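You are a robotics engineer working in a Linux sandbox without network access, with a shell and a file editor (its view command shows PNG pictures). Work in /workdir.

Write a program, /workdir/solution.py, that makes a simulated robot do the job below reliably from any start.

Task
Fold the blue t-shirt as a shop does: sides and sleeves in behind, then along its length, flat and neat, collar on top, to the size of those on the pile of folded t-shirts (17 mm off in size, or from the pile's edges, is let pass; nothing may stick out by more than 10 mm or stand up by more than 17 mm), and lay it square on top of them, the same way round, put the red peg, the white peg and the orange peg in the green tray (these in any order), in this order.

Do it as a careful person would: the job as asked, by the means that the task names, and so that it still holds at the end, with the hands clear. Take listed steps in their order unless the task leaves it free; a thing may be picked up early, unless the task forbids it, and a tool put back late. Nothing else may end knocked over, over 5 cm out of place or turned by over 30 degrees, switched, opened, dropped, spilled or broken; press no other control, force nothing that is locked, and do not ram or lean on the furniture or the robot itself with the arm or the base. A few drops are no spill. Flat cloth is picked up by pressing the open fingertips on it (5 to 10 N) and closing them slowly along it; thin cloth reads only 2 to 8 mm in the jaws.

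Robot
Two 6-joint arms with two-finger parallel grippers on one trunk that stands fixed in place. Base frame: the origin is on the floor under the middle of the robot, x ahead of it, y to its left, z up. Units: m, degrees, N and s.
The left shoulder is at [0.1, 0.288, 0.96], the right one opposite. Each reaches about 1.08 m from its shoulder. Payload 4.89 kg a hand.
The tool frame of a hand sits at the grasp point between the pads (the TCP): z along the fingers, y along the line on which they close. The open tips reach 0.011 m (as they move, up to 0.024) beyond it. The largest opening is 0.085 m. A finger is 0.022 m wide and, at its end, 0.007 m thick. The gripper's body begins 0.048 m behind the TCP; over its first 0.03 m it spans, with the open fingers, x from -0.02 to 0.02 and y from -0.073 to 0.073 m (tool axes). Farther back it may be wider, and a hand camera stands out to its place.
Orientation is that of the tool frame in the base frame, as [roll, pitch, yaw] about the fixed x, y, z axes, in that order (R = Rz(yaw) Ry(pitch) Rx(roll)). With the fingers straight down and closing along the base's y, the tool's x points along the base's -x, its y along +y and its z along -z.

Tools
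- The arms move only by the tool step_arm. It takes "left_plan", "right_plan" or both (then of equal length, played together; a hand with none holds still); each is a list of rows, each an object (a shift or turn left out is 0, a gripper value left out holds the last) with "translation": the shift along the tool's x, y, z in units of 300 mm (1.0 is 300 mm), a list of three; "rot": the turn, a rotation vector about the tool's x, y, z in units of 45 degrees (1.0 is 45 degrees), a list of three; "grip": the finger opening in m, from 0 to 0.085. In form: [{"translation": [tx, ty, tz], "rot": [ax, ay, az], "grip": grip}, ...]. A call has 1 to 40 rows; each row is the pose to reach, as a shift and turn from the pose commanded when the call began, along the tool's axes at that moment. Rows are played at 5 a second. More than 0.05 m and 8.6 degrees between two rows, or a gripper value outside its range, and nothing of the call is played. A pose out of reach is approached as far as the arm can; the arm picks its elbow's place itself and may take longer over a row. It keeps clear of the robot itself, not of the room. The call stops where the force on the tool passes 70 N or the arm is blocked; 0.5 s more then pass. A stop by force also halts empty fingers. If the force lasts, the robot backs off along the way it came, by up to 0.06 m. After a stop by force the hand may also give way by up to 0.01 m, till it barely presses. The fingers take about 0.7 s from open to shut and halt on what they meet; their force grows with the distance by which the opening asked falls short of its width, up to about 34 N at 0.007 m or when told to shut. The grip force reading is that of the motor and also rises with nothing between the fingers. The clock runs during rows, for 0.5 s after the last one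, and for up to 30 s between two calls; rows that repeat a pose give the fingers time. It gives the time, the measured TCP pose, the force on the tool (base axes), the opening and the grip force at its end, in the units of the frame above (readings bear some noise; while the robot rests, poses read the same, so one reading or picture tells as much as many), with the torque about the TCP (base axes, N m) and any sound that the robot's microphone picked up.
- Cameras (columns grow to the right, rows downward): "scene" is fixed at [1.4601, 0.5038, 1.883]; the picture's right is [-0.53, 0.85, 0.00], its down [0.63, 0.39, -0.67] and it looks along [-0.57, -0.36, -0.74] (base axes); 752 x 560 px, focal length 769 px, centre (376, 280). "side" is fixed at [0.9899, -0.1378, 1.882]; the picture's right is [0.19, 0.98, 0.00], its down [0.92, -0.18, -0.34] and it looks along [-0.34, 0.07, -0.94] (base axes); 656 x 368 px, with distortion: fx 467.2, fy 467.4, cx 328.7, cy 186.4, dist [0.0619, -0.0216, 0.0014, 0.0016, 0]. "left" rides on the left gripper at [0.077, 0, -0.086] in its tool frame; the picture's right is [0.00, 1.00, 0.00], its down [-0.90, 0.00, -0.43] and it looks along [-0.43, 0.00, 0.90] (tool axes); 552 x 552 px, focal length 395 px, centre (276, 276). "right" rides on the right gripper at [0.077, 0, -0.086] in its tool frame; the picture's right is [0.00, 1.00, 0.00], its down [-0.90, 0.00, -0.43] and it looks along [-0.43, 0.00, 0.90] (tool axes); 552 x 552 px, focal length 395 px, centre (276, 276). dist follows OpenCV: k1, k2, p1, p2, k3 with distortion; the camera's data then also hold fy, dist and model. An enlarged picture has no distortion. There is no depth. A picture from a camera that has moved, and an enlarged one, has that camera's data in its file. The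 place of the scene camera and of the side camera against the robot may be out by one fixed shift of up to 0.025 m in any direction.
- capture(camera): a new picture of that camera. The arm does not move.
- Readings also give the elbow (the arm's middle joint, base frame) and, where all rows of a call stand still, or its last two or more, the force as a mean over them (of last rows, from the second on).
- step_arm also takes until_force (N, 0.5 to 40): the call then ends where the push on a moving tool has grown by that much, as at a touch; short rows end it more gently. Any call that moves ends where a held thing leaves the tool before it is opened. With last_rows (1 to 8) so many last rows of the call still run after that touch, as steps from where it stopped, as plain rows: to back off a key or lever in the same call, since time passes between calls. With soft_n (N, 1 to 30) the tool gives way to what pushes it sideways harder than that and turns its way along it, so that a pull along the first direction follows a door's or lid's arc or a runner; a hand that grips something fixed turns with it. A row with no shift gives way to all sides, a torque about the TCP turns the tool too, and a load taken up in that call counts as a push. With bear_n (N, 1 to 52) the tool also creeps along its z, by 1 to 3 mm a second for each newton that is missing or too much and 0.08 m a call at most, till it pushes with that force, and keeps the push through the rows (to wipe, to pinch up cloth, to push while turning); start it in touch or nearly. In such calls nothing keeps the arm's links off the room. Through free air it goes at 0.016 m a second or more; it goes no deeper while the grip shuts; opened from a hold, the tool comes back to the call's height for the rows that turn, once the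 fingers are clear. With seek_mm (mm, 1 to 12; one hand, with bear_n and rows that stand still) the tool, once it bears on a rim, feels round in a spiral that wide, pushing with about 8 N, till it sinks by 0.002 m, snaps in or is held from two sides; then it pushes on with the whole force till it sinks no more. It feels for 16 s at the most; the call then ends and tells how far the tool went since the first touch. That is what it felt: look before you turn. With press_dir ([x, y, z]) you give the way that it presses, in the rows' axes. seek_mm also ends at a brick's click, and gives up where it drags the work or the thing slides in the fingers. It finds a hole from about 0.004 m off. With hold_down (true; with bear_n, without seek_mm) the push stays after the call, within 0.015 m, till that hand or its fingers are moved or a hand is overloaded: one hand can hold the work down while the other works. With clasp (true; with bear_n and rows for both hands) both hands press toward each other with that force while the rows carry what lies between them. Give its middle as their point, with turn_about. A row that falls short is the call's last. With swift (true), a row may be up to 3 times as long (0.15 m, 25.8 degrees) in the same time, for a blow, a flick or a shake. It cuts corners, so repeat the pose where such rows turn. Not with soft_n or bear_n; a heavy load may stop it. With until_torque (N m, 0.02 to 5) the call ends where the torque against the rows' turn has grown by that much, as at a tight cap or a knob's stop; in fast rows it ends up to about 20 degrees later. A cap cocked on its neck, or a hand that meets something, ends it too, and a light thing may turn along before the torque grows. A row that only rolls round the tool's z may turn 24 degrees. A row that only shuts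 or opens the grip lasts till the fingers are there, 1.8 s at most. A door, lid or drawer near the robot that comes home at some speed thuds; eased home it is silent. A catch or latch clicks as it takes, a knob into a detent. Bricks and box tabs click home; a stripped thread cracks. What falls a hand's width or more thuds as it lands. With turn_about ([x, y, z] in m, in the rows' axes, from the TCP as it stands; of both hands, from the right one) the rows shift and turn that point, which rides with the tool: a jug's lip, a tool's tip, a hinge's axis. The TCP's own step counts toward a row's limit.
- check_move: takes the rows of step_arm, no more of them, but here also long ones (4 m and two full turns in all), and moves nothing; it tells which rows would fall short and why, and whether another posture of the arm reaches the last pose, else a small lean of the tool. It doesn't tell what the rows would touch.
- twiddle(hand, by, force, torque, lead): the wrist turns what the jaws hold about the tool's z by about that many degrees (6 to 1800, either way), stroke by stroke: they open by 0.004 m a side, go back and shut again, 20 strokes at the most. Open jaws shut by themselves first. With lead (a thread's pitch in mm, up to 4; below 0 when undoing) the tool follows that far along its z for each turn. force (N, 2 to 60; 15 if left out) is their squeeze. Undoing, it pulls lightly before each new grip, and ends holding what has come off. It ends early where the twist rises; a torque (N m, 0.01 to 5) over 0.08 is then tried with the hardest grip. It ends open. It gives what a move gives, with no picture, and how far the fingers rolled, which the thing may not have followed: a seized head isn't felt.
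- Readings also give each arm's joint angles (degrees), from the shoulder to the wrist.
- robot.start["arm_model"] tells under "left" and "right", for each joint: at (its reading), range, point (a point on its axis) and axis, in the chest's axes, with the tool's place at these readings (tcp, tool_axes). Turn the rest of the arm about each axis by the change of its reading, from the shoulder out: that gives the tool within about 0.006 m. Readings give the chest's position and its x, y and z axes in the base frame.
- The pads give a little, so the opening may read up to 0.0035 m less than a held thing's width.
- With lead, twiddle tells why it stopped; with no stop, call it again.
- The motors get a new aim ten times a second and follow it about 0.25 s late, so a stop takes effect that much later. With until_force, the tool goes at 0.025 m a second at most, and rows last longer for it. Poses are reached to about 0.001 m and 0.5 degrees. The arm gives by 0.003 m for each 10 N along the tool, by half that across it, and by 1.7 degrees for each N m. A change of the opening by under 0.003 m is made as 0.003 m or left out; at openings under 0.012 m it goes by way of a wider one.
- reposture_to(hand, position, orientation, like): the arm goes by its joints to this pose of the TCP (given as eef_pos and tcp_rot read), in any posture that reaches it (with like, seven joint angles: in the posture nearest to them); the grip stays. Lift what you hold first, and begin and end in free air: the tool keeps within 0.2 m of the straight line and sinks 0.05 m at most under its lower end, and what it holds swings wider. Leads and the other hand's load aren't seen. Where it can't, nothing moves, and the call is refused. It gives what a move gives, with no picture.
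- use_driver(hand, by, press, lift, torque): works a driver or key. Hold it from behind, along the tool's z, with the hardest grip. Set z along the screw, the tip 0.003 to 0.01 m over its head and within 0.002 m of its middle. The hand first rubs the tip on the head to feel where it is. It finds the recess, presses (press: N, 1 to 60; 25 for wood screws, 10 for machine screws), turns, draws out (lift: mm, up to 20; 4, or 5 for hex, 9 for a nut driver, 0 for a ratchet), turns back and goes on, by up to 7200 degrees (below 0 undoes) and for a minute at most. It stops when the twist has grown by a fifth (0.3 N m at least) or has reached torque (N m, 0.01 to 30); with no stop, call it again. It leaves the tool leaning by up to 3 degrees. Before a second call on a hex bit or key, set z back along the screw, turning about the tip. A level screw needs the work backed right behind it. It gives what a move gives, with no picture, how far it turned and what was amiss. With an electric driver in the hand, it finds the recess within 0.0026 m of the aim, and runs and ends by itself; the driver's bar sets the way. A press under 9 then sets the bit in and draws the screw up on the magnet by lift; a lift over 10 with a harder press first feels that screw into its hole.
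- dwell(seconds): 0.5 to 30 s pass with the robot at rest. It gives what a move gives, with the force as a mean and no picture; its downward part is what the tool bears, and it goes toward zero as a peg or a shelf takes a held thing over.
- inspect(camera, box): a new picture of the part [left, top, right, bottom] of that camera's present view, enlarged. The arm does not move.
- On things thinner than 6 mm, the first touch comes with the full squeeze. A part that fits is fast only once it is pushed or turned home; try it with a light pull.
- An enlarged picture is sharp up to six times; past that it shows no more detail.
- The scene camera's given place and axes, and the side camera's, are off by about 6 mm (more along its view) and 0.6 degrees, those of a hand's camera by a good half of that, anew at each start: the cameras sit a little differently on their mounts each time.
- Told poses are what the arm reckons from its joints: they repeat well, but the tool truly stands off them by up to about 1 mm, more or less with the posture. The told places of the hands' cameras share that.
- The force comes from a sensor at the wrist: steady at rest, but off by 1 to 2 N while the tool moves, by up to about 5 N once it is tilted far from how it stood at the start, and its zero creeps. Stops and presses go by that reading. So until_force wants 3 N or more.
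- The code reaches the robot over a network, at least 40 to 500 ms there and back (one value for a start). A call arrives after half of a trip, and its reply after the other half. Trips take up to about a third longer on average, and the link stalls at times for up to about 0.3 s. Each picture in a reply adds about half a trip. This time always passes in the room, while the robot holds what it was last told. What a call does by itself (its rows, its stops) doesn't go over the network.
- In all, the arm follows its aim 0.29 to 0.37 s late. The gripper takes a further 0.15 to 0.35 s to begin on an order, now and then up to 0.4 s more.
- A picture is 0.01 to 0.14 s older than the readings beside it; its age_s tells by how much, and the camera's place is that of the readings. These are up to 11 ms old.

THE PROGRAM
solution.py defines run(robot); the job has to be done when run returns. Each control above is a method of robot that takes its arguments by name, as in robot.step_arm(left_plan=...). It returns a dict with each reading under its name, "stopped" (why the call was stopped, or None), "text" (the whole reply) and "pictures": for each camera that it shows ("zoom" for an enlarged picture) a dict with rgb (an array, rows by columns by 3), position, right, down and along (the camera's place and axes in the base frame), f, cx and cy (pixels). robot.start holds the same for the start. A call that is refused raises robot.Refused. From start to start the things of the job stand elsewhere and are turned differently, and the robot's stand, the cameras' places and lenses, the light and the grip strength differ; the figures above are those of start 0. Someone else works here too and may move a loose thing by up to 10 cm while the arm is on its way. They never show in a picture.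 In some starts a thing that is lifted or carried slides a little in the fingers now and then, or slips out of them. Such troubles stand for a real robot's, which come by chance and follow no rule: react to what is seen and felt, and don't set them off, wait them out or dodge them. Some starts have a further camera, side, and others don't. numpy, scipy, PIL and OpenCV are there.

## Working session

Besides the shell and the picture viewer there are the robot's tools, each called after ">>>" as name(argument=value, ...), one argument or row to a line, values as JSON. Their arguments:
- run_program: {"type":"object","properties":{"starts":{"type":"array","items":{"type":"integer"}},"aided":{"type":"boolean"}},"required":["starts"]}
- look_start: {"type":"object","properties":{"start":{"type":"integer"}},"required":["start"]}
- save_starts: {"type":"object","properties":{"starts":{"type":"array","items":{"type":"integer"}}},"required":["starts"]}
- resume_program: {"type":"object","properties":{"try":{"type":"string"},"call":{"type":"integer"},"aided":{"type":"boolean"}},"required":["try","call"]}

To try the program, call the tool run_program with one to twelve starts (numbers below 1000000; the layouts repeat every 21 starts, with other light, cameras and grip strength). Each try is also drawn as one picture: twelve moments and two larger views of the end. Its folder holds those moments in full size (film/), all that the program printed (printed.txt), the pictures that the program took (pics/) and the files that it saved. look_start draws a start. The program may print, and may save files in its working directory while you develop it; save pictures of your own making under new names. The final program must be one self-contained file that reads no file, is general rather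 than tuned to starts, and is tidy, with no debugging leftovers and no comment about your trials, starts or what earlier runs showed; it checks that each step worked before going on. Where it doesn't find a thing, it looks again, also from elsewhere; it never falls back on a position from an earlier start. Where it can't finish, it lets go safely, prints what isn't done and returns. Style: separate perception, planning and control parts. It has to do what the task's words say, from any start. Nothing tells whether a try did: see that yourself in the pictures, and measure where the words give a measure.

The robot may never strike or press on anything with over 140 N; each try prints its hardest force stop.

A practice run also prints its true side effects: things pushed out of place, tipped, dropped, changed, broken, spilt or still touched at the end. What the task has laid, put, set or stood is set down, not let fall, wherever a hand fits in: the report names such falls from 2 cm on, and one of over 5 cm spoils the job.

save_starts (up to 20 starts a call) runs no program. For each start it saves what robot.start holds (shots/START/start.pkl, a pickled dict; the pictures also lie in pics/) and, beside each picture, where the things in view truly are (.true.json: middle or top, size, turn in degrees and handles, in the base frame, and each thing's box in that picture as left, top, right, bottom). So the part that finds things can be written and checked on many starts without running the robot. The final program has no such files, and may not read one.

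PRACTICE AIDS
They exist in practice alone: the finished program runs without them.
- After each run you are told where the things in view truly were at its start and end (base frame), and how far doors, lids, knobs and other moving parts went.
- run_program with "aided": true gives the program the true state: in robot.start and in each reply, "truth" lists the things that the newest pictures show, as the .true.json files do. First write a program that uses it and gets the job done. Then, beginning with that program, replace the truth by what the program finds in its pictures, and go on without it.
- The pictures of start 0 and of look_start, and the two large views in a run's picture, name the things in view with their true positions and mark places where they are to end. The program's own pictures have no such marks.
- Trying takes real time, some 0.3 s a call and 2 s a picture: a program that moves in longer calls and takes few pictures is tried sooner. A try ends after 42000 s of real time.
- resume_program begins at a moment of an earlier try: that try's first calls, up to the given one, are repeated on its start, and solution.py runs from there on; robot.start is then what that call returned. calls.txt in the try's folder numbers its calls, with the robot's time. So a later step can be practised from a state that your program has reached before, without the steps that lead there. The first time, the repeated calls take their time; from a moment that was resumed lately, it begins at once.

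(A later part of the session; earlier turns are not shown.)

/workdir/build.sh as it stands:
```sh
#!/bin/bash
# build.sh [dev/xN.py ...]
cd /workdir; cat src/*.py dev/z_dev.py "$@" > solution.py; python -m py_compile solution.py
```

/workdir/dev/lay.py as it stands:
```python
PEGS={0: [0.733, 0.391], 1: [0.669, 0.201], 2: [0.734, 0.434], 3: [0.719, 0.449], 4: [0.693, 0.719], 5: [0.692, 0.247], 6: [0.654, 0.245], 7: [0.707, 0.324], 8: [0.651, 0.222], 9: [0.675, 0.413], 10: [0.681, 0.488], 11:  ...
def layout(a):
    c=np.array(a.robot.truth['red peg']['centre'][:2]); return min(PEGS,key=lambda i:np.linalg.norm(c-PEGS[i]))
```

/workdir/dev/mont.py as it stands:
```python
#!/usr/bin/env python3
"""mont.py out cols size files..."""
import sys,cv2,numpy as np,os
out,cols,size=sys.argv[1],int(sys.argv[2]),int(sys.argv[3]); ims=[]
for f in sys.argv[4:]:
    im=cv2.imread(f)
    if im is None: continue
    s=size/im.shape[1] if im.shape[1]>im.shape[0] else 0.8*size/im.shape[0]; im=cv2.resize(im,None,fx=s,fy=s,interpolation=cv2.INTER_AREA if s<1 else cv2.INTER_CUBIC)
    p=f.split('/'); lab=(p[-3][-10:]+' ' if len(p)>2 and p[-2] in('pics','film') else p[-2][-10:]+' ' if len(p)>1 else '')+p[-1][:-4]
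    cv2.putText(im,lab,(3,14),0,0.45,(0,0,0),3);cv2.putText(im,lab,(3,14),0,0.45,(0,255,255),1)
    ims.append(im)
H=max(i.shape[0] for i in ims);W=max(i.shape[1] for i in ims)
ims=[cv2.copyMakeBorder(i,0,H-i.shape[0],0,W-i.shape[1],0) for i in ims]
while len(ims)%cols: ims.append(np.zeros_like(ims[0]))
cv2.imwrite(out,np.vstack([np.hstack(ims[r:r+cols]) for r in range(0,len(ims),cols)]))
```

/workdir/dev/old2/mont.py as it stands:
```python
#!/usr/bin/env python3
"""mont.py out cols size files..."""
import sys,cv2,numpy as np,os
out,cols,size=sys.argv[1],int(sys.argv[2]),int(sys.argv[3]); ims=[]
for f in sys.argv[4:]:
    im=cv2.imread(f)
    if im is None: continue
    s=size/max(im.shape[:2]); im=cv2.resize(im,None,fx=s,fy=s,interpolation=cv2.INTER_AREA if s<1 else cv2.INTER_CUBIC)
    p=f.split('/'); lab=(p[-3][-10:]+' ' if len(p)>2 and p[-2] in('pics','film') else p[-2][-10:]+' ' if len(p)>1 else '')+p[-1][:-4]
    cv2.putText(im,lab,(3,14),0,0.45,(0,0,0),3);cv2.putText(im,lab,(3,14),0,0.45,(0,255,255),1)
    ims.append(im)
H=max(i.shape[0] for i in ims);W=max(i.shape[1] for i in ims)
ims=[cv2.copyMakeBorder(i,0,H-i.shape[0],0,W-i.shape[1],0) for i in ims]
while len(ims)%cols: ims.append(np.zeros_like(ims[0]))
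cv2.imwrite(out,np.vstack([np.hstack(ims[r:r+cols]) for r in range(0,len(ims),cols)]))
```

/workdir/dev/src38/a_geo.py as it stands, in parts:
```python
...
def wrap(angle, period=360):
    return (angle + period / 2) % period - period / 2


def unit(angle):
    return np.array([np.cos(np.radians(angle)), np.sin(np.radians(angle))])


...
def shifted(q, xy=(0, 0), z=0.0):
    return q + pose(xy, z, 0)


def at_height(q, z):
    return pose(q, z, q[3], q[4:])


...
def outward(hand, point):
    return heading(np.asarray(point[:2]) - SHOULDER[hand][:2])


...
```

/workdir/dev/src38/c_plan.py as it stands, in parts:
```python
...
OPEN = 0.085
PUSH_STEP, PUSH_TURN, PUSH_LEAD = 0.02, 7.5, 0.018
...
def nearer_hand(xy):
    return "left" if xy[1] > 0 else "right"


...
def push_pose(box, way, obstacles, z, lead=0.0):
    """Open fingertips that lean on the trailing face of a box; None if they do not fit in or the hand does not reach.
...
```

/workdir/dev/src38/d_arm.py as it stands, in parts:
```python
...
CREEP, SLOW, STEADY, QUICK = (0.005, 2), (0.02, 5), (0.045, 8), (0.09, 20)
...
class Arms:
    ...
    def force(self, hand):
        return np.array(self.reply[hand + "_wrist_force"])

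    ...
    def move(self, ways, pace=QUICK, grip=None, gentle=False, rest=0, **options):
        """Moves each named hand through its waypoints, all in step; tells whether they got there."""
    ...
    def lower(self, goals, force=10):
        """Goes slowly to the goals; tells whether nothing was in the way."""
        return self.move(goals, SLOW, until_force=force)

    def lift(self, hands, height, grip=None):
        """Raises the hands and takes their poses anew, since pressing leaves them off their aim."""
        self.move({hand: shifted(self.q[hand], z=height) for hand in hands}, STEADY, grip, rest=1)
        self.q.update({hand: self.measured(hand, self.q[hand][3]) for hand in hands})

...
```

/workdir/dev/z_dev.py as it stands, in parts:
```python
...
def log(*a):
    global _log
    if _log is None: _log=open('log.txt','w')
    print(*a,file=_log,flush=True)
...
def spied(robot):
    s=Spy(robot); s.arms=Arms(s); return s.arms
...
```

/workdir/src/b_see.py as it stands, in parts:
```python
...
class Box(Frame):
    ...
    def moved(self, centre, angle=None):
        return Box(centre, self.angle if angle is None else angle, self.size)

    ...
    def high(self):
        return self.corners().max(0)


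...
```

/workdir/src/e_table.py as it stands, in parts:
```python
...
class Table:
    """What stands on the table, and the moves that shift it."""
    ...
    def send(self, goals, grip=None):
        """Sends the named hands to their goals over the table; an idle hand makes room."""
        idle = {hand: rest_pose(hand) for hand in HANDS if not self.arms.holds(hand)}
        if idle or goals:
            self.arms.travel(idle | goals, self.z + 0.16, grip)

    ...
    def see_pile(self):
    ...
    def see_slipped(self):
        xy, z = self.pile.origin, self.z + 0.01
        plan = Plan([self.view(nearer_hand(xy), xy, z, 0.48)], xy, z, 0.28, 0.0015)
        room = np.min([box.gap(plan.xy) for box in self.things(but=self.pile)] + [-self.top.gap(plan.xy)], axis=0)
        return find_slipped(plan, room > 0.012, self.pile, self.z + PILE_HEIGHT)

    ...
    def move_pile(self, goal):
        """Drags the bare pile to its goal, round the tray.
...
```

```bash
cd /workdir; cat src/c_plan.py src/d_arm.py src/g_run.py
```

```text
# ---------------------------------------------------------------------------
# Planning
# ---------------------------------------------------------------------------

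OPEN = 0.085
PUSH_STEP, PUSH_TURN, PUSH_LEAD = 0.02, 7.5, 0.018
SPLAY = 24


def nearer_hand(xy):
    return "left" if xy[1] > 0 else "right"


def rest_pose(hand):
    return pose([0.48, 0.55 * SIDE[hand]], 1.05, 20 * SIDE[hand])


def level_pose(hand, xy, z, yaw, opening, least=0, spare=0):
    """Both fingertips on one level, leaning along the yaw as little as the reach allows; None if out of reach.

    The lean is less where it brings the camera down, unless there is room to spare under it.
    """
    sign = np.sign(least) or np.sign(unit(yaw) @ unit(outward(hand, xy)))
    for tilt in range(abs(least), (27 if sign > 0 else 37) + spare, 2):
        q = tips_at(xy, z, yaw, sign * tilt * unit(yaw), opening)
        if reachable(hand, q, 0.004) and reachable(hand, shifted(q, z=0.03), 0.001):
            return q
    return None


def pinch_pose(hand, xy, z, closing, yaw_near, opening, least=0, spare=0):
    """The pose that closes along a heading, or as nearly so as the reach allows."""
    for off in sorted(range(-90, 90, 5), key=abs):
        q = level_pose(hand, xy, z, yaw_near + wrap(closing + off - 90 - yaw_near, 180), opening, least, spare)
        if q is not None:
            if off: log('   pinch off', hand, off, xy, least)  #dev
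            return q
    raise Trouble("a part of the t-shirt lies out of reach")


def hang_pose(hand, point, lean=None):
    """A hand that points away from its shoulder, the flatter the higher it is."""
    away = outward(hand, point)
    return pose(point, point[2], away, (lean or np.interp(point[2], [0.9, 1.35], [30, 70])) * unit(away))


def side_look_pose(hand, target, turn):
    """A view of a hanging tip from a little above."""
    away = outward(hand, target) - SIDE[hand] * turn
    q = pose((0, 0), 0, away, 56 * unit(away))
    q[:3] = target - np.r_[0.3 * unit(away), -0.075] - axes(q) @ CAMERA_PLACE
    return q


def catch_pose(hand, tip, inward, misses):
    """Nearly level fingers round a hanging tip, pointing along the cloth if it spreads to one side.

    After each miss they come from another side and a little higher.
    """
    away = outward(hand, tip)
    turn = np.clip(SIDE[hand] * wrap(away - heading(inward)) if norm(inward) > 0.012 else 0, -15, 50)
    away -= SIDE[hand] * ((turn + 15 + 33 * misses) % 80 - 15)
    q = pose(tip[:2] + inward * min(1, 0.008 / (norm(inward) + 1e-6)), tip[2] + 0.018 + 0.007 * misses, away,
             70 * unit(away))
    q[:3] += 0.016 * axes(q)[:, 2]
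    return q


def pair(x, y, z, half, lean, edgewise):
    """Both hands side by side, holding a sheet that hangs across the robot; edgewise, their pads lie in it."""
    poses = {}
    for hand in HANDS:
        across = y + SIDE[hand] * half
        farthest = SHOULDER[hand][0] + np.sqrt(1.06 ** 2 - (across - SHOULDER[hand][1]) ** 2)
        point = np.array([min(x, farthest), across, z])
        poses[hand] = pose(point, z, 90 * SIDE[hand], (lean, 0)) if edgewise else hang_pose(hand, point, lean)
    return poses


def arc(start, end, z, yaw, lean):
    """Poses that turn a flap over from the start pose to a point, ending at that height, yaw and lean."""
    way = end - start[:2]
    return [pose(start[:2] + way * (1 - unit(180 * share)[0]) / 2,
                 start[2] + (z - start[2]) * share + 0.45 * norm(way) * unit(180 * share)[1],
                 start[3] + (yaw - start[3]) * share, start[4:] + (lean - start[4:]) * share ** 1.5)
            for share in (0.11, 0.28, 0.5, 0.72, 0.86, 1)]


def in_line(ways, far):
    """The ways of two hands, one behind the other, with the near one leaning clear of the far one's camera."""
    outer = [within_reach(far, q) for q in ways[far]]
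    inner = [np.r_[q[:4], max(q[4], other[4] + SPLAY), q[5]] for q, other in zip(ways[OTHER[far]], outer)]
    return {far: outer, OTHER[far]: inner}


def swing(top, bottom, holder, goal, angle):
    """Ways that tilt the line between an upper and a lower hand by an angle while its middle goes to the goal."""
    half, ways = norm(top - bottom) / 2 - 0.02, {hand: [] for hand in HANDS}
    for share in (0.25, 0.5, 0.75, 1):
        middle = (top + bottom) / 2 * (1 - share) + share * np.array(goal)
        up, sideways = half * unit(share * angle)
        ways[holder].append(hang_pose(holder, middle + [0, SIDE[holder] * sideways, up]))
        ways[OTHER[holder]].append(hang_pose(OTHER[holder], middle - [0, SIDE[holder] * sideways, up]))
    return ways


def through(*stations):
    return {hand: [station[hand] for station in stations] for hand in stations[0]}


def by_side(points):
    return dict(zip(HANDS, sorted(points, key=lambda point: -point[1])))


def grasp_poses(hand, boxes, z, opening):
    """Poses that hold a rod across its middle at each box, all with the same lean; None if out of reach."""
    yaws = [outward(hand, box.origin) + wrap(box.angle - outward(hand, box.origin), 180) for box in boxes]
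    for lean in (0, 12, 24):
        poses = [tips_at(box.origin, z, yaw, lean * unit(yaw), opening) for box, yaw in zip(boxes, yaws)]
        if all(reachable(hand, q, 0.004) and reachable(hand, shifted(q, z=0.07), 0.004) for q in poses):
            return poses
    return None


def blended(boxes, spacing=0.04):
    """Boxes at short steps along a route of boxes."""
    route = [boxes[0]]
    for goal in boxes[1:]:
        start = route[-1]
        way, turn = goal.origin - start.origin, wrap(goal.angle - start.angle)
        count = int(max(norm(way) / spacing, abs(turn) / 10)) + 1
        route += [start.moved(start.origin + way * k / count, start.angle + turn * k / count)
                  for k in range(1, count + 1)]
    return route


def drag_poses(hand, boxes, z):
    """Poses of open fingertips that ride on the middle of a box along its route; None if out of reach."""
    route = blended(boxes)
    start = outward(hand, route[0].origin) - (route[-1].angle + route[0].angle) / 2
    for offset in (0, 20, -20, 40, -40, 60, -60):
        poses = [level_pose(hand, box.origin, z, start + offset + box.angle, OPEN) for box in route]
        if all(q is not None for q in poses):
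            return poses
    return None


def rim_poses(hand, boxes, z):
    """Poses that hold a box by its left wall along its route, all with the same lean; None if out of reach."""
    for lean in range(10, 50, 3):
        poses = [tips_at(box.place([box.size[0] / 2 - 0.005, -0.095]), z, box.angle, lean * unit(box.angle))
                 for box in blended(boxes)]
        if all(reachable(hand, q, 0.004) and reachable(hand, shifted(q, z=0.05)) for q in poses):
            return poses
    return None


def clearance(box, obstacles):
    """The least gap between a box and the obstacles, up to 0.05 m."""
    near = [other for other in obstacles
            if norm(other.origin - box.origin) < (norm(other.size) + norm(box.size)) / 2 + 0.05]
    return min([0.05] + [min(other.gap(box.corners()).min(), box.gap(other.corners()).min()) for other in near])


def low_way(start, goal, lane, things):
    """Poses that carry a peg just above what lies in its way; they go round tall things by a lane along y."""
    def traced(corners):
        way = [q for first, last in zip(corners[:-1], corners[1:])
               for q in np.linspace(first, last, 3 + int(norm(last[:2] - first[:2]) / 0.02))]
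        heights = [max([height for box, height in things if clearance(Box(q, q[3], (0.09, 0.1)), [box]) < 0.012],
                       default=0) for q in way]
        return way, ndimage.maximum_filter1d(heights, 3)

    detour = [start] + [np.r_[lane, q[1], goal[2:]] for q in (start, goal)] + [goal]
    way, heights = min(traced([start, goal]), traced(detour), key=lambda trace: np.sum(trace[1] > TRAY_HEIGHT))
    return [at_height(q, start[2] + height + 0.013) for q, height in zip(way, heights)]


def crowding(peg, things):
    """How far across a peg has to be slid for the open hand to fit in beside it."""
    for (box, height), sign in itertools.product(things, (1, -1)):
        room = 0.07 if height > TRAY_HEIGHT else 0.03
        for across in np.arange(0.012, room, 0.003) if box.gap(peg.origin) > 0 else ():
            if box.gap(peg.place([[sign * across, 0.015], [sign * across, -0.015]])).min() < 0:
                return sign * (across - room - 0.012)
    return 0.0


def push_pose(box, way, obstacles, z, lead=0.0):
    """Open fingertips that lean on the trailing face of a box; None if they do not fit in or the hand does not reach.

    A way of pushing is a hand, the direction from the box's own heading, and 180 if the hand faces backwards.
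    """
    hand, direction, flip = way
    ahead = box.angle + direction
    place = box.origin - (box.size[int(direction % 180 == 0)] / 2 + 0.011 + lead) * unit(ahead)
    if clearance(Box(place, ahead, (0.1, 0.022)), obstacles) > 0.006:
        away = outward(hand, place)
        yaw, aside = away + wrap(ahead + flip - away), np.sign(wrap(away - ahead)) * unit(ahead + 90)
        for tilt, lean in itertools.product((0, 5, 10, 15), (10, 18, 26) if abs(wrap(away - ahead)) < 85 else (8,)):
            q = tips_at(place, z, yaw, lean * unit(ahead) + tilt * aside, OPEN)
            if reachable(hand, q, 0.003):
                return q
    return None


def plan_push(start, home, obstacles, top, z):
    """The first of the fewest pushes that bring a box nearest to home: its way and its route; None if none helps.

    This is a best-first search in short straight and bent steps. A long push ends early, for another look.
    """
    def miss(box):
        return 400 * (norm(box.origin - home.origin) ** 2 + (wrap(box.angle - home.angle) / 650) ** 2)

    margin, order = min(0.018, clearance(start, obstacles), clearance(home, obstacles)) - 0.002, itertools.count()
    queue, seen, best, least = [(0.0, next(order), 0.0, [(None, start)])], set(), None, np.inf
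    while queue and queue[0][0] < least and len(seen) < 12000:
        _, _, cost, steps = heapq.heappop(queue)
        way, box = steps[-1]
        cell = (way, *np.round(box.origin / 0.012), round(box.angle / PUSH_TURN))
        if cell in seen:
            continue
        seen.add(cell)
        if way:
            q = push_pose(box, way, obstacles, z)
            if q is None or clearance(box, obstacles) < margin or top.gap(box.origin) > -0.09:
                continue
            cost += 0.003 * abs(q[4:] @ unit(q[3] + 90)) + max(box.origin[0] - home.origin[0], 0)
            if cost + miss(box) < least and miss(box) < 0.7 * miss(start):
                best, least = steps[1:], cost + miss(box)
        for direction in (0, 90, 180, 270):
            hand = nearer_hand(box.origin)
            other = (hand, direction, 180 * int(abs(wrap(box.angle + direction - outward(hand, box.origin))) > 120))
            if way and way[1] == direction:
                other = way
            elif push_pose(box, other, obstacles, z, PUSH_LEAD) is None:
                continue
            for turn in (0, PUSH_TURN, -PUSH_TURN):
                after = box.moved(box.origin + PUSH_STEP * unit(box.angle + direction + turn / 2), box.angle + turn)
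                spent = cost + PUSH_STEP * (1.15 if turn else 1) + 0.15 * (other != way)
                turns = abs(wrap(after.angle - home.angle)) / PUSH_TURN
                left = max(norm(after.origin - home.origin), PUSH_STEP * turns)
                heapq.heappush(queue, (spent + 1.6 * left, next(order), spent, steps + [(other, after)]))
    if best is None:
        return None
    route = [box for _, box in itertools.takewhile(lambda step: step[0] == best[0][0], best)]
    return best[0][0], route[:-8] if len(route) > 16 else route


def parking_spot(peg, lane, zone, obstacles, tray, top):
    """A place for a peg at the table's near edge, outside the zone and rather not beyond the tray."""
    spots = [Box([lane, y], 0, PEG_SIZE) for y in np.arange(top.low()[1] + 0.06, top.high()[1] - 0.055, 0.005)]

    def cost(spot):
        y = spot.origin[1]
        intrusion = max(0.03 - clearance(spot, obstacles), 0) + 0.2 * max(min(y - zone[0], zone[1] - y) + 0.04, 0)
        return 500 * intrusion + (y < tray.origin[1]) + abs(y - peg.origin[1]) + 0.3 * abs(y - tray.origin[1])

    return min(spots, key=cost)


# ---------------------------------------------------------------------------
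# Control
# ---------------------------------------------------------------------------

CREEP, SLOW, STEADY, QUICK = (0.005, 2), (0.02, 5), (0.045, 8), (0.09, 20)
ARM_GIVE = 0.0003


class Arms:
    """Both arms with their cameras, moved through waypoints; a pace is the most metres and degrees in a row."""

    def __init__(self, robot):
        self.robot, self.reply = robot, robot.start
        self.q = {hand: self.measured(hand, outward(hand, robot.start[hand + "_eef_pos"])) for hand in HANDS}
        self.gains = dict.fromkeys(HANDS, 1.0)
        self.asked = dict.fromkeys(HANDS, OPEN)

    def measured(self, hand, yaw_near):
        matrix = Rotation.from_euler("xyz", self.reply[hand + "_tcp_rot"], degrees=True).as_matrix()
        return pose_from_axes(self.reply[hand + "_eef_pos"] + PAD_END * matrix[:, 2], matrix, yaw_near)

    def opening(self, hand):
        return self.reply[hand + "_gripper_width"]

    def holds(self, hand):
        """Whether the hand was told to close and has something between its fingers."""
        return self.asked[hand] < 0.02 and self.opening(hand) > 1.08 * self.asked[hand] + 0.0005

    def force(self, hand):
        return np.array(self.reply[hand + "_wrist_force"])

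    def picture(self, hand):
        return self.robot.capture(camera=hand)["pictures"][hand]

    def look(self, hand):
        return View(self.picture(hand), self.gains[hand])

    def play(self, tracks, grip=None, **options):
        """Plays one pose a row for each hand; tells whether the rows ran to their end."""
        self.asked.update(grip or {})
        for first in range(0, len(next(iter(tracks.values()))), 40):
            rows = {hand: track[first:first + 40] for hand, track in tracks.items()}
            plans = {hand + "_plan": self.plan(hand, rows[hand], (grip or {}).get(hand)) for hand in rows}
            try:
                self.reply = self.robot.step_arm(**plans, **options)
            except self.robot.Refused as refusal:
                raise Trouble(f"a move was refused: {refusal}") from refusal
            reached = {hand: self.measured(hand, (rows[hand][-1][3] + self.q[hand][3]) / 2) for hand in rows}
            complete = not self.reply["stopped"] and all(
                norm(q[:3] - rows[hand][-1][:3]) < 0.02 and angle_between(axes(q), axes(rows[hand][-1])) < 6
                for hand, q in reached.items())
            for hand, q in reached.items():
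                drifted = norm(q[:3] - rows[hand][-1][:3]) > 0.004 and norm(self.force(hand)) < 7
                self.q[hand] = q if drifted or not complete or "bear_n" in options else np.array(rows[hand][-1])
            if not complete:
                if not self.reply["stopped"]: log('   SHORT', self.reply["text"][:400])  #dev
                return False
        return True

    def plan(self, hand, track, opening):
        start, matrix = tcp(self.q[hand]), axes(self.q[hand])
        return [{"translation": (matrix.T @ (tcp(q) - start) / 0.3).tolist(),
                 "rot": (Rotation.from_matrix(matrix.T @ axes(q)).as_rotvec(degrees=True) / 45).tolist(),
                 **({} if opening is None else {"grip": float(opening)})} for q in track]

    def move(self, ways, pace=QUICK, grip=None, gentle=False, rest=0, **options):
        """Moves each named hand through its waypoints, all in step; tells whether they got there."""
        tracks, cost = {}, 1e-4
        for hand, way in ways.items():
            corners = np.vstack([self.q[hand], way])
            where = np.linspace(0, len(corners) - 1, 10 * len(corners) - 9)
            dense = np.stack([np.interp(where, np.arange(len(corners)), column) for column in corners.T], 1)
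            track = np.array([dense[0]] + [within_reach(hand, q) for q in dense[1:]])
            matrices = [axes(q) for q in track]
            turns = [angle_between(*pair) for pair in zip(matrices[:-1], matrices[1:])]
            steps = np.linalg.norm(np.diff([tcp(q) for q in track], axis=0), axis=1)
            tracks[hand], cost = track, np.maximum(cost, np.maximum(steps / pace[0], np.array(turns) / pace[1]))
        progress = np.r_[0, np.cumsum(cost)]
        count = int(np.ceil(progress[-1] * (1.7 if gentle else 1)))
        share = np.arange(1, count + 1) / count
        if gentle:
            share -= 0.7 * np.sin(2 * np.pi * share) / (2 * np.pi)
        share = np.r_[share, np.ones(rest)] * progress[-1]
        if pace[0] > STEADY[0]:
            options["swift"] = True
        return self.play({hand: np.stack([np.interp(share, progress, column) for column in track.T], 1)
                          for hand, track in tracks.items()}, grip, **options)

    def travel(self, goals, clear, grip=None):
        """Goes to the goals by way of the height `clear` or above; hands close together part sideways."""
        def raised(poses):
            close = len(poses) == 2 and norm(poses["left"][:3] - poses["right"][:3]) < 0.22
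            return {hand: shifted(q, [0, 0.12 * SIDE[hand] * close], max(clear - q[2], 0)) for hand, q in poses.items()}

        if not self.move(through(raised({hand: self.q[hand] for hand in goals}), raised(goals), goals), QUICK, grip):
            raise Trouble(f"an arm was stopped on its way: {self.reply['stopped']}")

    def grip(self, openings):
        for _ in range(2):
            if self.play({hand: [self.q[hand]] for hand in openings}, openings):
                break

    def lower(self, goals, force=10):
        """Goes slowly to the goals; tells whether nothing was in the way."""
        return self.move(goals, SLOW, until_force=force)

    def lift(self, hands, height, grip=None):
        """Raises the hands and takes their poses anew, since pressing leaves them off their aim."""
        self.move({hand: shifted(self.q[hand], z=height) for hand in hands}, STEADY, grip, rest=1)
        self.q.update({hand: self.measured(hand, self.q[hand][3]) for hand in hands})

    def feel_height(self, hand, depth):
        """Lowers the hand till it touches; gives the height of its pose at the first touch."""
        free = self.force(hand)[2]
        if self.move({hand: shifted(self.q[hand], z=-depth)}, (0.003, 2), until_force=4):
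            raise Trouble("no surface was felt")
        return self.measured(hand, 0)[2] + 0.3 * ARM_GIVE * (self.force(hand)[2] - free)


def attempt(shirt, name, step):
    """Does one step, says so if it fails, and leaves the hands empty and clear."""
    for action in (step, shirt.put_down):
        try:
            action()
        except (*FAILURES, Lost) as trouble:
            print(f"Not done: {name}; {trouble}.")
            log('NOT DONE', name, trouble)  #dev


def run(robot):
    arms = Arms(robot)
    arms = spied(robot)  #dev
    try:
        table = Table(arms)
    except FAILURES as trouble:
        print(f"Nothing is done: {trouble}.")
        return
    shirt = Folding(table)
    attempt(shirt, "folding the t-shirt onto the pile", shirt.fold)
    attempt(shirt, "putting the pile back", table.return_pile)
    attempt(shirt, "putting the basket back", table.return_basket)
    if table.topped:
        attempt(shirt, "putting the pegs in the tray", table.fill_tray)
    else:
        print("Not done: putting the pegs in the tray, which comes after the t-shirt.")
```

```bash
cd /workdir; for d in runs/038* runs/032*; do echo $d $(stat -c %y $d/solution.py | cut -c9-19) $(stat -c %y $d/film | cut -c9-19) $(tail -1 $d/calls.txt | cut -c1-14); done; cat dev/t_white2.py; ls runs/038_start119/pics | grep png | tr '\n' ' '
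```

```text
runs/038_start108 03 20:34:43 03 23:06:11 447 852.3 s st
runs/038_start109 03 20:34:44 04 00:12:44 677 1413.2 s s
runs/038_start110 03 20:35:09 04 02:13:00 1006 2222.6 s
runs/038_start111 03 20:34:46 03 22:36:48 357 733.8 s st
runs/038_start112 03 20:35:10 03 22:26:18 364 698.2 s st
runs/038_start113 03 20:35:10 03 22:18:21 308 586.5 s st
runs/038_start114 03 20:35:08 03 22:20:45 317 656.4 s st
runs/038_start115 03 20:34:44 03 21:53:48 267 519.0 s st
runs/038_start116 03 20:35:09 03 22:07:14 242 479.5 s st
runs/038_start117 03 20:34:44 04 00:15:49 656 1541.8 s s
runs/038_start118 03 20:34:45 03 22:28:13 352 666.4 s st
runs/038_start119 03 20:35:10 03 23:55:52 654 1369.5 s s
runs/032_start100 03 10:28:45 03 11:12:52 155 288.4 s st
runs/032_start101 03 10:29:27 03 16:22:35 719 1436.8 s s
runs/032_start102 03 10:29:24 03 16:20:43 769 1441.8 s s
runs/032_start103 03 10:28:45 03 12:26:40 316 619.4 s st
runs/032_start104 03 10:29:25 03 12:57:53 382 713.7 s st
runs/032_start105 03 10:29:25 03 17:38:57 990 1982.9 s s
runs/032_start106 03 10:28:46 03 16:16:47 668 1492.4 s s
runs/032_start107 03 10:28:42 03 14:17:07 518 972.3 s st
runs/032_start96 03 10:28:43 03 18:35:34 1133 2223.6 s
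runs/032_start97 03 10:28:45 03 17:30:16 925 1764.5 s s
runs/032_start98 03 10:29:26 03 12:14:52 279 554.9 s st
runs/032_start99 03 10:29:23 03 17:33:59 909 1833.5 s s
exec(open('/workdir/dev/t_clean.py').read().split("if __name__")[0])
ims=[];cnt=0
for d in sorted(sum([glob.glob(a) for a in sys.argv[1:]],[])):
    P=list(pics(d)); top=find_table(Plan([View(load(f),g) for n,h,f,g in P[:6]],(0.93,0),0.74,np.array([0.5,1.3]),0.004))
    for n,h,f,g in P:
        p=json.load(open(f[:-4]+'.json')); t,xy=aim(p,0.778)
        if abs(t-0.36)>0.005 and not(n<22 and abs(t-0.42)<0.005): continue
        plan=Plan([View(load(f),g)],xy,0.778,0.2,0.002)
        if plan.area(colour_mask(plan,'red'))<0.025: continue
        b=find_pile(plan,plan.seen,range(140,300,4))[0]
        if b is None or norm(b.origin-xy)>0.08: continue
        pl=Plan(plan.views,b.origin,0.75,0.22,0.0015); w=find_slipped(pl,top.gap(pl.xy)<-0.012,b,0.782); cnt+=1
        if w: ims.append(show(pl,[(w.place(PILE_OUTLINE[:,:2]),(255,0,0))],f'{d[5:8]} {d[-3:]} {n}',b.corners()))
print(cnt,len(ims)); tile('/workdir/tmp/m.png',ims,6)
000_left.png 000_right.png 000_scene.png 000_side.png 002_left.png 003_right.png 006_left.png 007_right.png 009_left.png 010_right.png 013_left.png 015_right.png 021_right.png 033_right.png 035_right.png 047_right.png 049_right.png 062_right.png 064_left.png 067_left.png 078_right.png 080_right.png 093_left.png 103_left.png 108_left.png 110_left.png 125_left.png 142_right.png 156_right.png 168_right.png 178_right.png 185_left.png 192_left.png 194_left.png 196_left.png 203_left.png 205_left.png 211_left.png 214_left.png 220_left.png 222_left.png 229_left.png 231_left.png 233_right.png 241_right.png 243_left.png 255_right.png 257_right.png 264_right.png 266_right.png 272_right.png 274_right.png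 281_right.png 283_right.png 289_right.png 291_right.png 295_left.png 308_right.png 316_right.png 318_left.png 328_right.png 330_right.png 343_left.png 356_right.png 370_right.png 384_right.png 386_right.png 399_right.png 409_left.png 411_left.png 423_right.png 434_right.png 436_right.png 448_left.png 460_left.png 462_left.png 475_right.png 488_right.png 501_right.png 515_right.png 527_right.png 538_right.png 547_right.png 553_left.png 560_left.png 562_left.png 564_left.png 566_right.png 573_right.png 575_left.png 584_right.png 587_right.png 593_right.png 595_right.png 597_right.png 600_right.png 605_right.png 610_right.png 615_right.png 621_right.png 626_right.png 631_right.png 636_right.png 641_right.png 646_right.png 652_right.png 655_left.png 663_left.png 666_right.png 668_right.png 677_right.png 679_right.png 681_right.png 683_right.png 693_right.png 695_right.png 697_right.png 699_right.png 708_right.png 710_right.png 712_right.png 714_right.png 716_right.png 
```

```bash
cd /workdir; P=runs/038_start119/pics; python dev/mont.py tmp/m.png 4 450 $P/233_right.png $P/241_right.png $P/308_right.png $P/316_right.png $P/566_right.png $P/573_right.png $P/575_left.png $P/600_right.png $P/605_right.png $P/610_right.png $P/641_right.png $P/652_right.png; sed -n 505,600p runs/038_start119/calls.txt | tr '\n' ';'
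```

```text
505 1080.8 s capture;506 1084.5 s step_arm;507 1084.7 s capture;508 1086.8 s step_arm;509 1089.5 s step_arm;510 1098.4 s step_arm;511 1101.5 s step_arm;512 1102.7 s step_arm;513 1104.3 s step_arm;514 1104.5 s capture;515 1107.9 s step_arm;516 1108.1 s capture;517 1110.7 s step_arm;518 1113.8 s step_arm;519 1115.0 s step_arm;520 1117.5 s step_arm;521 1123.9 s step_arm;522 1125.3 s step_arm;523 1127.6 s step_arm;524 1131.0 s step_arm;525 1131.2 s capture;526 1132.7 s step_arm;527 1132.9 s capture;528 1136.5 s step_arm;529 1138.0 s step_arm;530 1140.5 s step_arm;531 1141.9 s step_arm;532 1144.1 s step_arm;533 1144.3 s capture;534 1146.6 s step_arm;535 1146.8 s capture;536 1149.3 s step_arm;537 1149.5 s capture;538 1152.7 s step_arm;539 1155.7 s step_arm;540 1155.8 s capture;541 1158.2 s step_arm;542 1162.8 s step_arm;543 1165.3 s step_arm;544 1167.9 s step_arm;545 1168.1 s capture;546 1170.4 s step_arm;547 1175.1 s step_arm;548 1176.6 s step_arm;549 1178.3 s step_arm;550 1178.5 s capture;551 1180.8 s step_arm;552 1185.5 s step_arm;553 1187.0 s step_arm;554 1188.7 s step_arm;555 1188.9 s capture;556 1191.1 s step_arm;557 1195.8 s step_arm;558 1197.3 s step_arm;559 1199.1 s step_arm;560 1199.3 s capture;561 1201.6 s step_arm;562 1206.4 s step_arm;563 1207.8 s step_arm;564 1209.6 s step_arm;565 1209.8 s capture;566 1211.9 s step_arm;567 1216.7 s step_arm;568 1218.1 s step_arm;569 1220.1 s step_arm;570 1220.2 s capture;571 1223.3 s step_arm;572 1228.1 s step_arm;573 1230.5 s step_arm;574 1232.3 s step_arm;575 1232.5 s capture;576 1234.5 s step_arm;577 1239.3 s step_arm;578 1240.7 s step_arm;579 1242.4 s step_arm;580 1242.6 s capture;581 1244.8 s step_arm;582 1249.6 s step_arm;583 1251.1 s step_arm;584 1252.8 s step_arm;585 1253.0 s capture;586 1255.0 s step_arm;587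 1259.8 s step_arm;588 1261.2 s step_arm;589 1262.9 s step_arm;590 1263.1 s capture;591 1266.1 s step_arm;592 1268.5 s step_arm;593 1268.7 s capture;594 1271.5 s step_arm;595 1274.4 s step_arm;596 1276.2 s step_arm;597 1279.7 s step_arm;598 1281.2 s step_arm;599 1282.6 s step_arm;600 1284.5 s step_arm;
```

View /workdir/tmp/m.png

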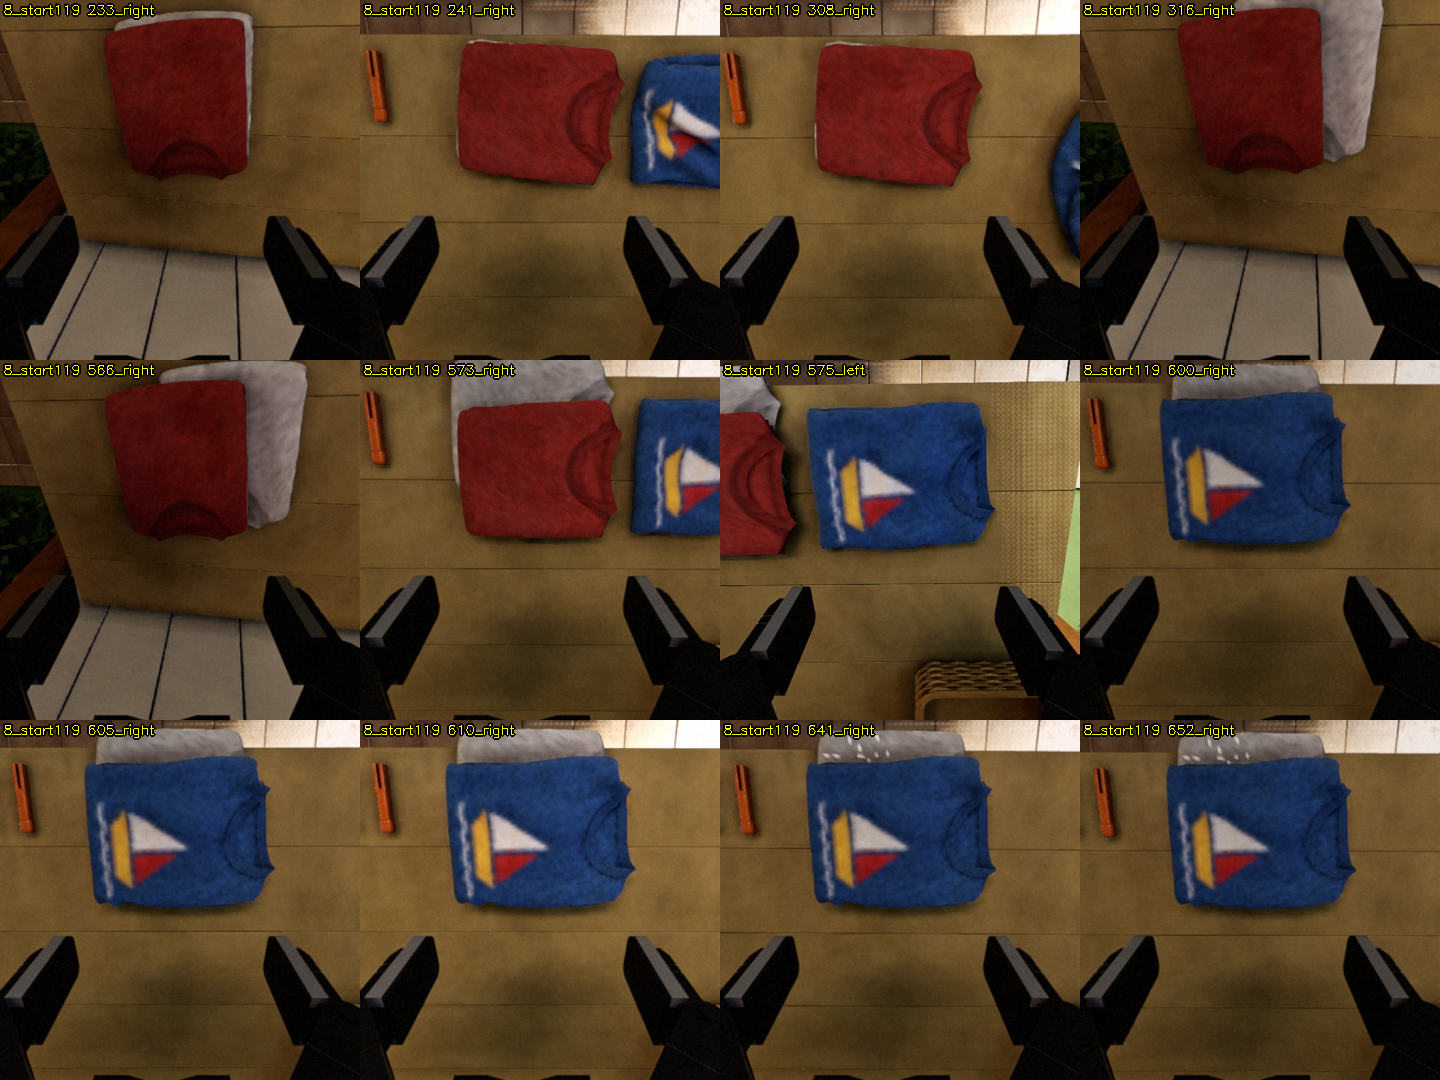

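```bash
cd /workdir; cat > dev/x13.py <<'E'

def shove(t, direction, dist, z):
    a = t.arms; p = t.see_pile(); hand = nearer_hand(p.origin)
    way = (hand, direction, 180 * int(abs(wrap(p.angle + direction - outward(hand, p.origin))) > 120))
    before = push_pose(p, way, [], z, PUSH_LEAD)
    t.send({hand: at_height(before, t.z + 0.1)}, {hand: OPEN})
    a.lower({hand: before})
    a.move({hand: shifted(before, (dist + PUSH_LEAD) * unit(p.angle + direction))}, SLOW, gentle=True)
    log('FORCE pushed', direction, dist, z - t.z, a.force(hand))
    a.move({hand: shifted(a.q[hand], -0.012 * unit(p.angle + direction))}, SLOW)
    a.lift([hand], 0.08)

def run(robot):
    a = spied(robot); t = Table(a)
    home = t.pile
    y = max(t.tray.high()[1] + 0.295, -0.05)
    goal = home.moved([t.edge + 0.15, y - 0.148], 268)
    t.move_pile(goal)
    shove(t, 90, 0.05, t.z + 0.027)
    t.see_pile(); log('FORCE seen', (w := t.see_slipped()) and (w.origin, w.angle))
    shove(t, 270, 0.07, t.z + 0.002)
    t.see_pile()
    raise SystemError('test over')
E
./build.sh dev/lay.py dev/res.py dev/x13.py; sed -n 1,156p src/a_geo.py
```

```text
"""Folds a t-shirt onto a pile of folded ones and puts three pegs into a tray."""
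import contextlib
import heapq
import itertools

import cv2
import numpy as np
from scipy import ndimage, optimize
from scipy.spatial.transform import Rotation


class Trouble(Exception):
    """A step did not work."""


class Lost(Exception):
    """The t-shirt is nowhere on the table, so that no further try can help."""


# The last two arise where a picture holds nothing to measure.
FAILURES = (Trouble, ValueError, IndexError)


# ---------------------------------------------------------------------------
# Geometry and arm model
#
# A pose is [x, y, z, yaw, lean_x, lean_y], placed at the ends of the pads.  At
# yaw 0 and no lean the fingers point down and close along y, with the camera
# towards the robot.  The lean is the level direction in which the fingers are
# swung, times the angle.
# ---------------------------------------------------------------------------

HANDS = ("left", "right")
OTHER = {"left": "right", "right": "left"}
SIDE = {"left": 1, "right": -1}
SHOULDER = {hand: np.array([0.06, 0.42 * SIDE[hand], 0.96]) for hand in HANDS}
PAD_END = 0.02
WRIST_OFFSET, WRIST_LINK, TOOL_LENGTH, ARM_LENGTH = 0.134, 0.1, 0.242 + PAD_END, 0.812
CAMERA_PLACE = np.array([0.077, 0.0, -0.086 - PAD_END])
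SIGHT_PITCH = 12
DOWN = np.diag([-1.0, 1.0, -1.0])


def wrap(angle, period=360):
    return (angle + period / 2) % period - period / 2


def unit(angle):
    return np.array([np.cos(np.radians(angle)), np.sin(np.radians(angle))])


def heading(vector):
    return np.degrees(np.arctan2(vector[1], vector[0]))


def norm(vector):
    return float(np.linalg.norm(vector))


def turned(vector):
    """The rotation matrix of a rotation vector in degrees."""
    return cv2.Rodrigues(np.radians(np.asarray(vector, float)))[0]


def angle_between(first, second):
    return np.degrees(np.arccos(np.clip((np.sum(first * second) - 1) / 2, -1, 1)))


def pose(xy, z, yaw, lean=(0, 0)):
    return np.array([xy[0], xy[1], z, yaw, lean[0], lean[1]], float)


def shifted(q, xy=(0, 0), z=0.0):
    return q + pose(xy, z, 0)


def at_height(q, z):
    return pose(q, z, q[3], q[4:])


def axes(q):
    return turned([q[5], -q[4], 0]) @ turned([0, 0, q[3]]) @ DOWN


def tcp(q):
    return q[:3] - PAD_END * axes(q)[:, 2]


def pose_from_axes(place, matrix, yaw_near):
    fingers = matrix[:, 2]
    lean = np.degrees(np.arccos(np.clip(-fingers[2], -1, 1))) * unit(heading(fingers))
    upright = turned([-lean[1], lean[0], 0]) @ matrix @ DOWN
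    return pose(place, place[2], yaw_near + wrap(heading(upright[:, 0]) - yaw_near), lean)


def outward(hand, point):
    return heading(np.asarray(point[:2]) - SHOULDER[hand][:2])


def reachable(hand, q, margin=0.0):
    matrix = axes(q)
    wrist = q[:3] - TOOL_LENGTH * matrix[:, 2] - SHOULDER[hand]
    offset = -SIDE[hand] * WRIST_OFFSET
    pan = np.arctan2(wrist[1], wrist[0]) - np.arcsin(np.clip(offset / norm(wrist[:2]), -1, 1))
    normal = np.array([-np.sin(pan), np.cos(pan), 0])
    link = np.cross(matrix[:, 2], normal)
    bend = norm(link)
    link /= bend
    roll = np.degrees(np.arctan2(matrix[:, 1] @ link, -matrix[:, 0] @ link))
    stretch = norm(wrist - WRIST_LINK * link - offset * normal)
    return 0.25 < stretch < ARM_LENGTH - margin and abs(roll) < 172 and bend > 0.34


def within_reach(hand, q):
    """The pose, leant outward as far as the arm needs to get there, or else drawn in."""
    away = unit(outward(hand, q))
    needed = 70 * away - q[4:]

    def eased(share):
        return q + pose(-0.2 * max(share - 1, 0) * away, 0, 0, min(share, 1) * needed)

    if reachable(hand, q):
        return q
    low, high = 0.0, next((share for share in np.arange(0.1, 2, 0.1) if reachable(hand, eased(share))), 0.0)
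    for _ in range(5):
        middle = (low + high) / 2
        low, high = (low, middle) if reachable(hand, eased(middle)) else (middle, high)
    return eased(high)


def tip_length(opening):
    """How far the fingertips reach beyond the TCP."""
    return np.interp(opening, [0, 0.012, 0.025, 0.04, 0.055, 0.07, 0.085],
                     [0.0237, 0.0242, 0.0237, 0.0223, 0.0198, 0.0159, 0.0108])


def tips_at(xy, z, yaw, lean=(0, 0), opening=0.0):
    """The pose with the middle of the fingertips over xy and their lowest edge at z."""
    q = pose(xy, z, yaw, lean)
    matrix = axes(q)
    q[:3] -= (tip_length(opening) - PAD_END) * matrix[:, 2]
    q[2] += 0.011 * abs(matrix[2, 0]) + (opening / 2 + 0.007) * abs(matrix[2, 1])
    return q


def look_pose(hand, target, distance, yaw):
    """The pose from which the camera sees the target clear of the fingers, as steeply as the arm allows."""
    away = unit(outward(hand, target))
    for angle in range(0, 60, 2):
        swing = turned(angle * np.array([away[1], -away[0], 0]))
        matrix = swing @ axes(pose((0, 0), 0, yaw, -SIGHT_PITCH * unit(yaw)))
        place = np.asarray(target) + distance * swing[:, 2] - matrix @ CAMERA_PLACE
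        q = pose_from_axes(place, matrix, yaw)
        if reachable(hand, q, 0.01):
            break
    return q
```

>>> run_program(
  starts=[101,119,96,100],
  aided=true,
)

```text
start 101: the program crashed; ended at 80 s after 47 calls; force stops 0; side effects: tee pile was pushed out of place; picture: runs/040_start101/film.png
truly, at the start (base frame, m): blue t-shirt middle [0.897, 0.342, 0.775], its own corners (two of the hem, then the upper outer ends) [[0.948, 0.329, 0.747], [0.882, 0.324, 0.747], [0.816, 0.309, 0.747], [0.956, 0.389, 0.747]], the middle of its top edge [0.841, 0.348, 0.768], 20% lying open; red peg middle [0.654, 0.402, 0.748], turned -11.0 degrees; peg dish top [0.68, -0.49, 0.744], turned -90.0 degrees; white peg middle [0.65, 0.263, 0.748], turned 30.0 degrees; orange peg middle [0.73, 0.083, 0.748], turned -49.0 degrees; wicker basket middle [0.899, 0.337, 0.775], turned 9.0 degrees
truly, at the end (base frame, m): blue t-shirt middle [0.897, 0.342, 0.775], its own corners (two of the hem, then the upper outer ends) [[0.948, 0.329, 0.747], [0.882, 0.324, 0.747], [0.816, 0.309, 0.747], [0.956, 0.389, 0.747]], the middle of its top edge [0.841, 0.348, 0.768], 20% lying open; red peg middle [0.654, 0.402, 0.748], turned -11.0 degrees; peg dish top [0.68, -0.49, 0.744], turned -90.0 degrees; white peg middle [0.65, 0.263, 0.748], turned 30.0 degrees; orange peg middle [0.73, 0.083, 0.748], turned -49.0 degrees; folded red t-shirt middle [0.722, -0.203, 0.771], turned -3.0 degrees; folded white t-shirt middle [0.724, -0.201, 0.75], turned -5.0 degrees; green tray middle [0.68, -0.49, 0.757], turned -90.0 degrees
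Traceback (most recent call last):
  File "solution.py", line 2020, in run
    raise SystemError('test over')
SystemError: test over

start 119: the program crashed; ended at 85 s after 48 calls; force stops 0; side effects: tee pile was pushed out of place; picture: runs/040_start119/film.png
truly, at the start (base frame, m): blue t-shirt middle [0.91, 0.088, 0.775], its own corners (two of the hem, then the upper outer ends) [[0.958, 0.068, 0.747], [0.892, 0.073, 0.747], [0.824, 0.067, 0.747], [0.975, 0.126, 0.747]], the middle of its top edge [0.855, 0.102, 0.768], 20% lying open; red peg middle [0.676, 0.232, 0.748], turned 69.0 degrees; peg dish top [0.68, -0.74, 0.744], turned -90.0 degrees; white peg middle [0.654, 0.05, 0.748], turned 11.0 degrees; orange peg middle [0.742, -0.119, 0.748], turned -107.0 degrees
truly, at the end (base frame, m): blue t-shirt middle [0.91, 0.088, 0.775], its own corners (two of the hem, then the upper outer ends) [[0.958, 0.068, 0.747], [0.892, 0.073, 0.747], [0.824, 0.067, 0.747], [0.975, 0.126, 0.747]], the middle of its top edge [0.855, 0.102, 0.768], 20% lying open; red peg middle [0.676, 0.232, 0.748], turned 69.0 degrees; peg dish top [0.68, -0.74, 0.744], turned -90.0 degrees; white peg middle [0.654, 0.05, 0.748], turned 11.0 degrees; orange peg middle [0.6, -0.116, 0.748], turned -99.0 degrees; folded red t-shirt middle [0.698, -0.198, 0.771], turned -3.0 degrees; folded white t-shirt middle [0.7, -0.197, 0.75], turned -5.0 degrees; wicker basket middle [0.911, 0.083, 0.775], turned 0.0 degrees
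Traceback (most recent call last):
  File "solution.py", line 2020, in run
    raise SystemError('test over')
SystemError: test over

start 96: the program crashed; ended at 77 s after 48 calls; force stops 0; side effects: tee pile was pushed out of place; picture: runs/040_start96/film.png
truly, at the start (base frame, m): blue t-shirt middle [0.896, 0.055, 0.775], its own corners (two of the hem, then the upper outer ends) [[0.943, 0.033, 0.747], [0.878, 0.041, 0.747], [0.81, 0.038, 0.747], [0.962, 0.09, 0.747]], the middle of its top edge [0.841, 0.072, 0.768], 21% lying open; red peg middle [0.742, 0.236, 0.748], turned 20.0 degrees; peg dish top [0.68, -0.74, 0.744], turned -90.0 degrees; white peg middle [0.683, 0.124, 0.748], turned -101.0 degrees; orange peg middle [0.784, -0.164, 0.748], turned 38.0 degrees; wicker basket middle [0.897, 0.05, 0.775], turned -2.0 degrees
truly, at the end (base frame, m): blue t-shirt middle [0.896, 0.055, 0.775], its own corners (two of the hem, then the upper outer ends) [[0.943, 0.033, 0.747], [0.878, 0.041, 0.747], [0.81, 0.038, 0.747], [0.962, 0.09, 0.747]], the middle of its top edge [0.841, 0.072, 0.768], 21% lying open; red peg middle [0.742, 0.236, 0.748], turned 20.0 degrees; peg dish top [0.68, -0.74, 0.744], turned -90.0 degrees; white peg middle [0.683, 0.124, 0.748], turned -101.0 degrees; orange peg middle [0.592, -0.154, 0.748], turned 87.0 degrees; folded red t-shirt middle [0.692, -0.208, 0.771], turned -2.0 degrees; folded white t-shirt middle [0.694, -0.208, 0.75], turned -4.0 degrees; wicker basket middle [0.897, 0.05, 0.775], turned -2.0 degrees
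Traceback (most recent call last):
  File "solution.py", line 2020, in run
    raise SystemError('test over')
SystemError: test over

start 100: the program crashed; ended at 91 s after 48 calls; force stops 0; side effects: tee pile was pushed out of place; picture: runs/040_start100/film.png
truly, at the start (base frame, m): blue t-shirt middle [0.896, -0.003, 0.775], its own corners (two of the hem, then the upper outer ends) [[0.948, -0.011, 0.747], [0.883, -0.021, 0.747], [0.818, -0.043, 0.747], [0.951, 0.049, 0.747]], the middle of its top edge [0.839, -0.002, 0.768], 20% lying open; red peg middle [0.667, 0.075, 0.748], turned 26.0 degrees; peg dish top [0.68, -0.79, 0.744], turned -90.0 degrees; white peg middle [0.654, -0.018, 0.748], turned -30.0 degrees; orange peg middle [0.651, -0.157, 0.748], turned -72.0 degrees; wicker basket middle [0.899, -0.008, 0.775], turned 14.0 degrees
truly, at the end (base frame, m): blue t-shirt middle [0.883, 0.048, 0.775], its own corners (two of the hem, then the upper outer ends) [[0.932, 0.032, 0.747], [0.867, 0.032, 0.747], [0.799, 0.021, 0.747], [0.945, 0.091, 0.747]], the middle of its top edge [0.827, 0.058, 0.767], 20% lying open; red peg middle [0.667, 0.075, 0.748], turned 26.0 degrees; peg dish top [0.68, -0.79, 0.744], turned -90.0 degrees; white peg middle [0.654, -0.018, 0.748], turned -30.0 degrees; orange peg middle [0.614, -0.159, 0.748], turned -91.0 degrees; folded red t-shirt middle [0.715, -0.208, 0.771], turned -3.0 degrees; folded white t-shirt middle [0.717, -0.208, 0.75], turned -6.0 degrees; wicker basket middle [0.885, 0.043, 0.775], turned 4.0 degrees
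Traceback (most recent call last):
  File "solution.py", line 2020, in run
    raise SystemError('test over')
SystemError: test over
```

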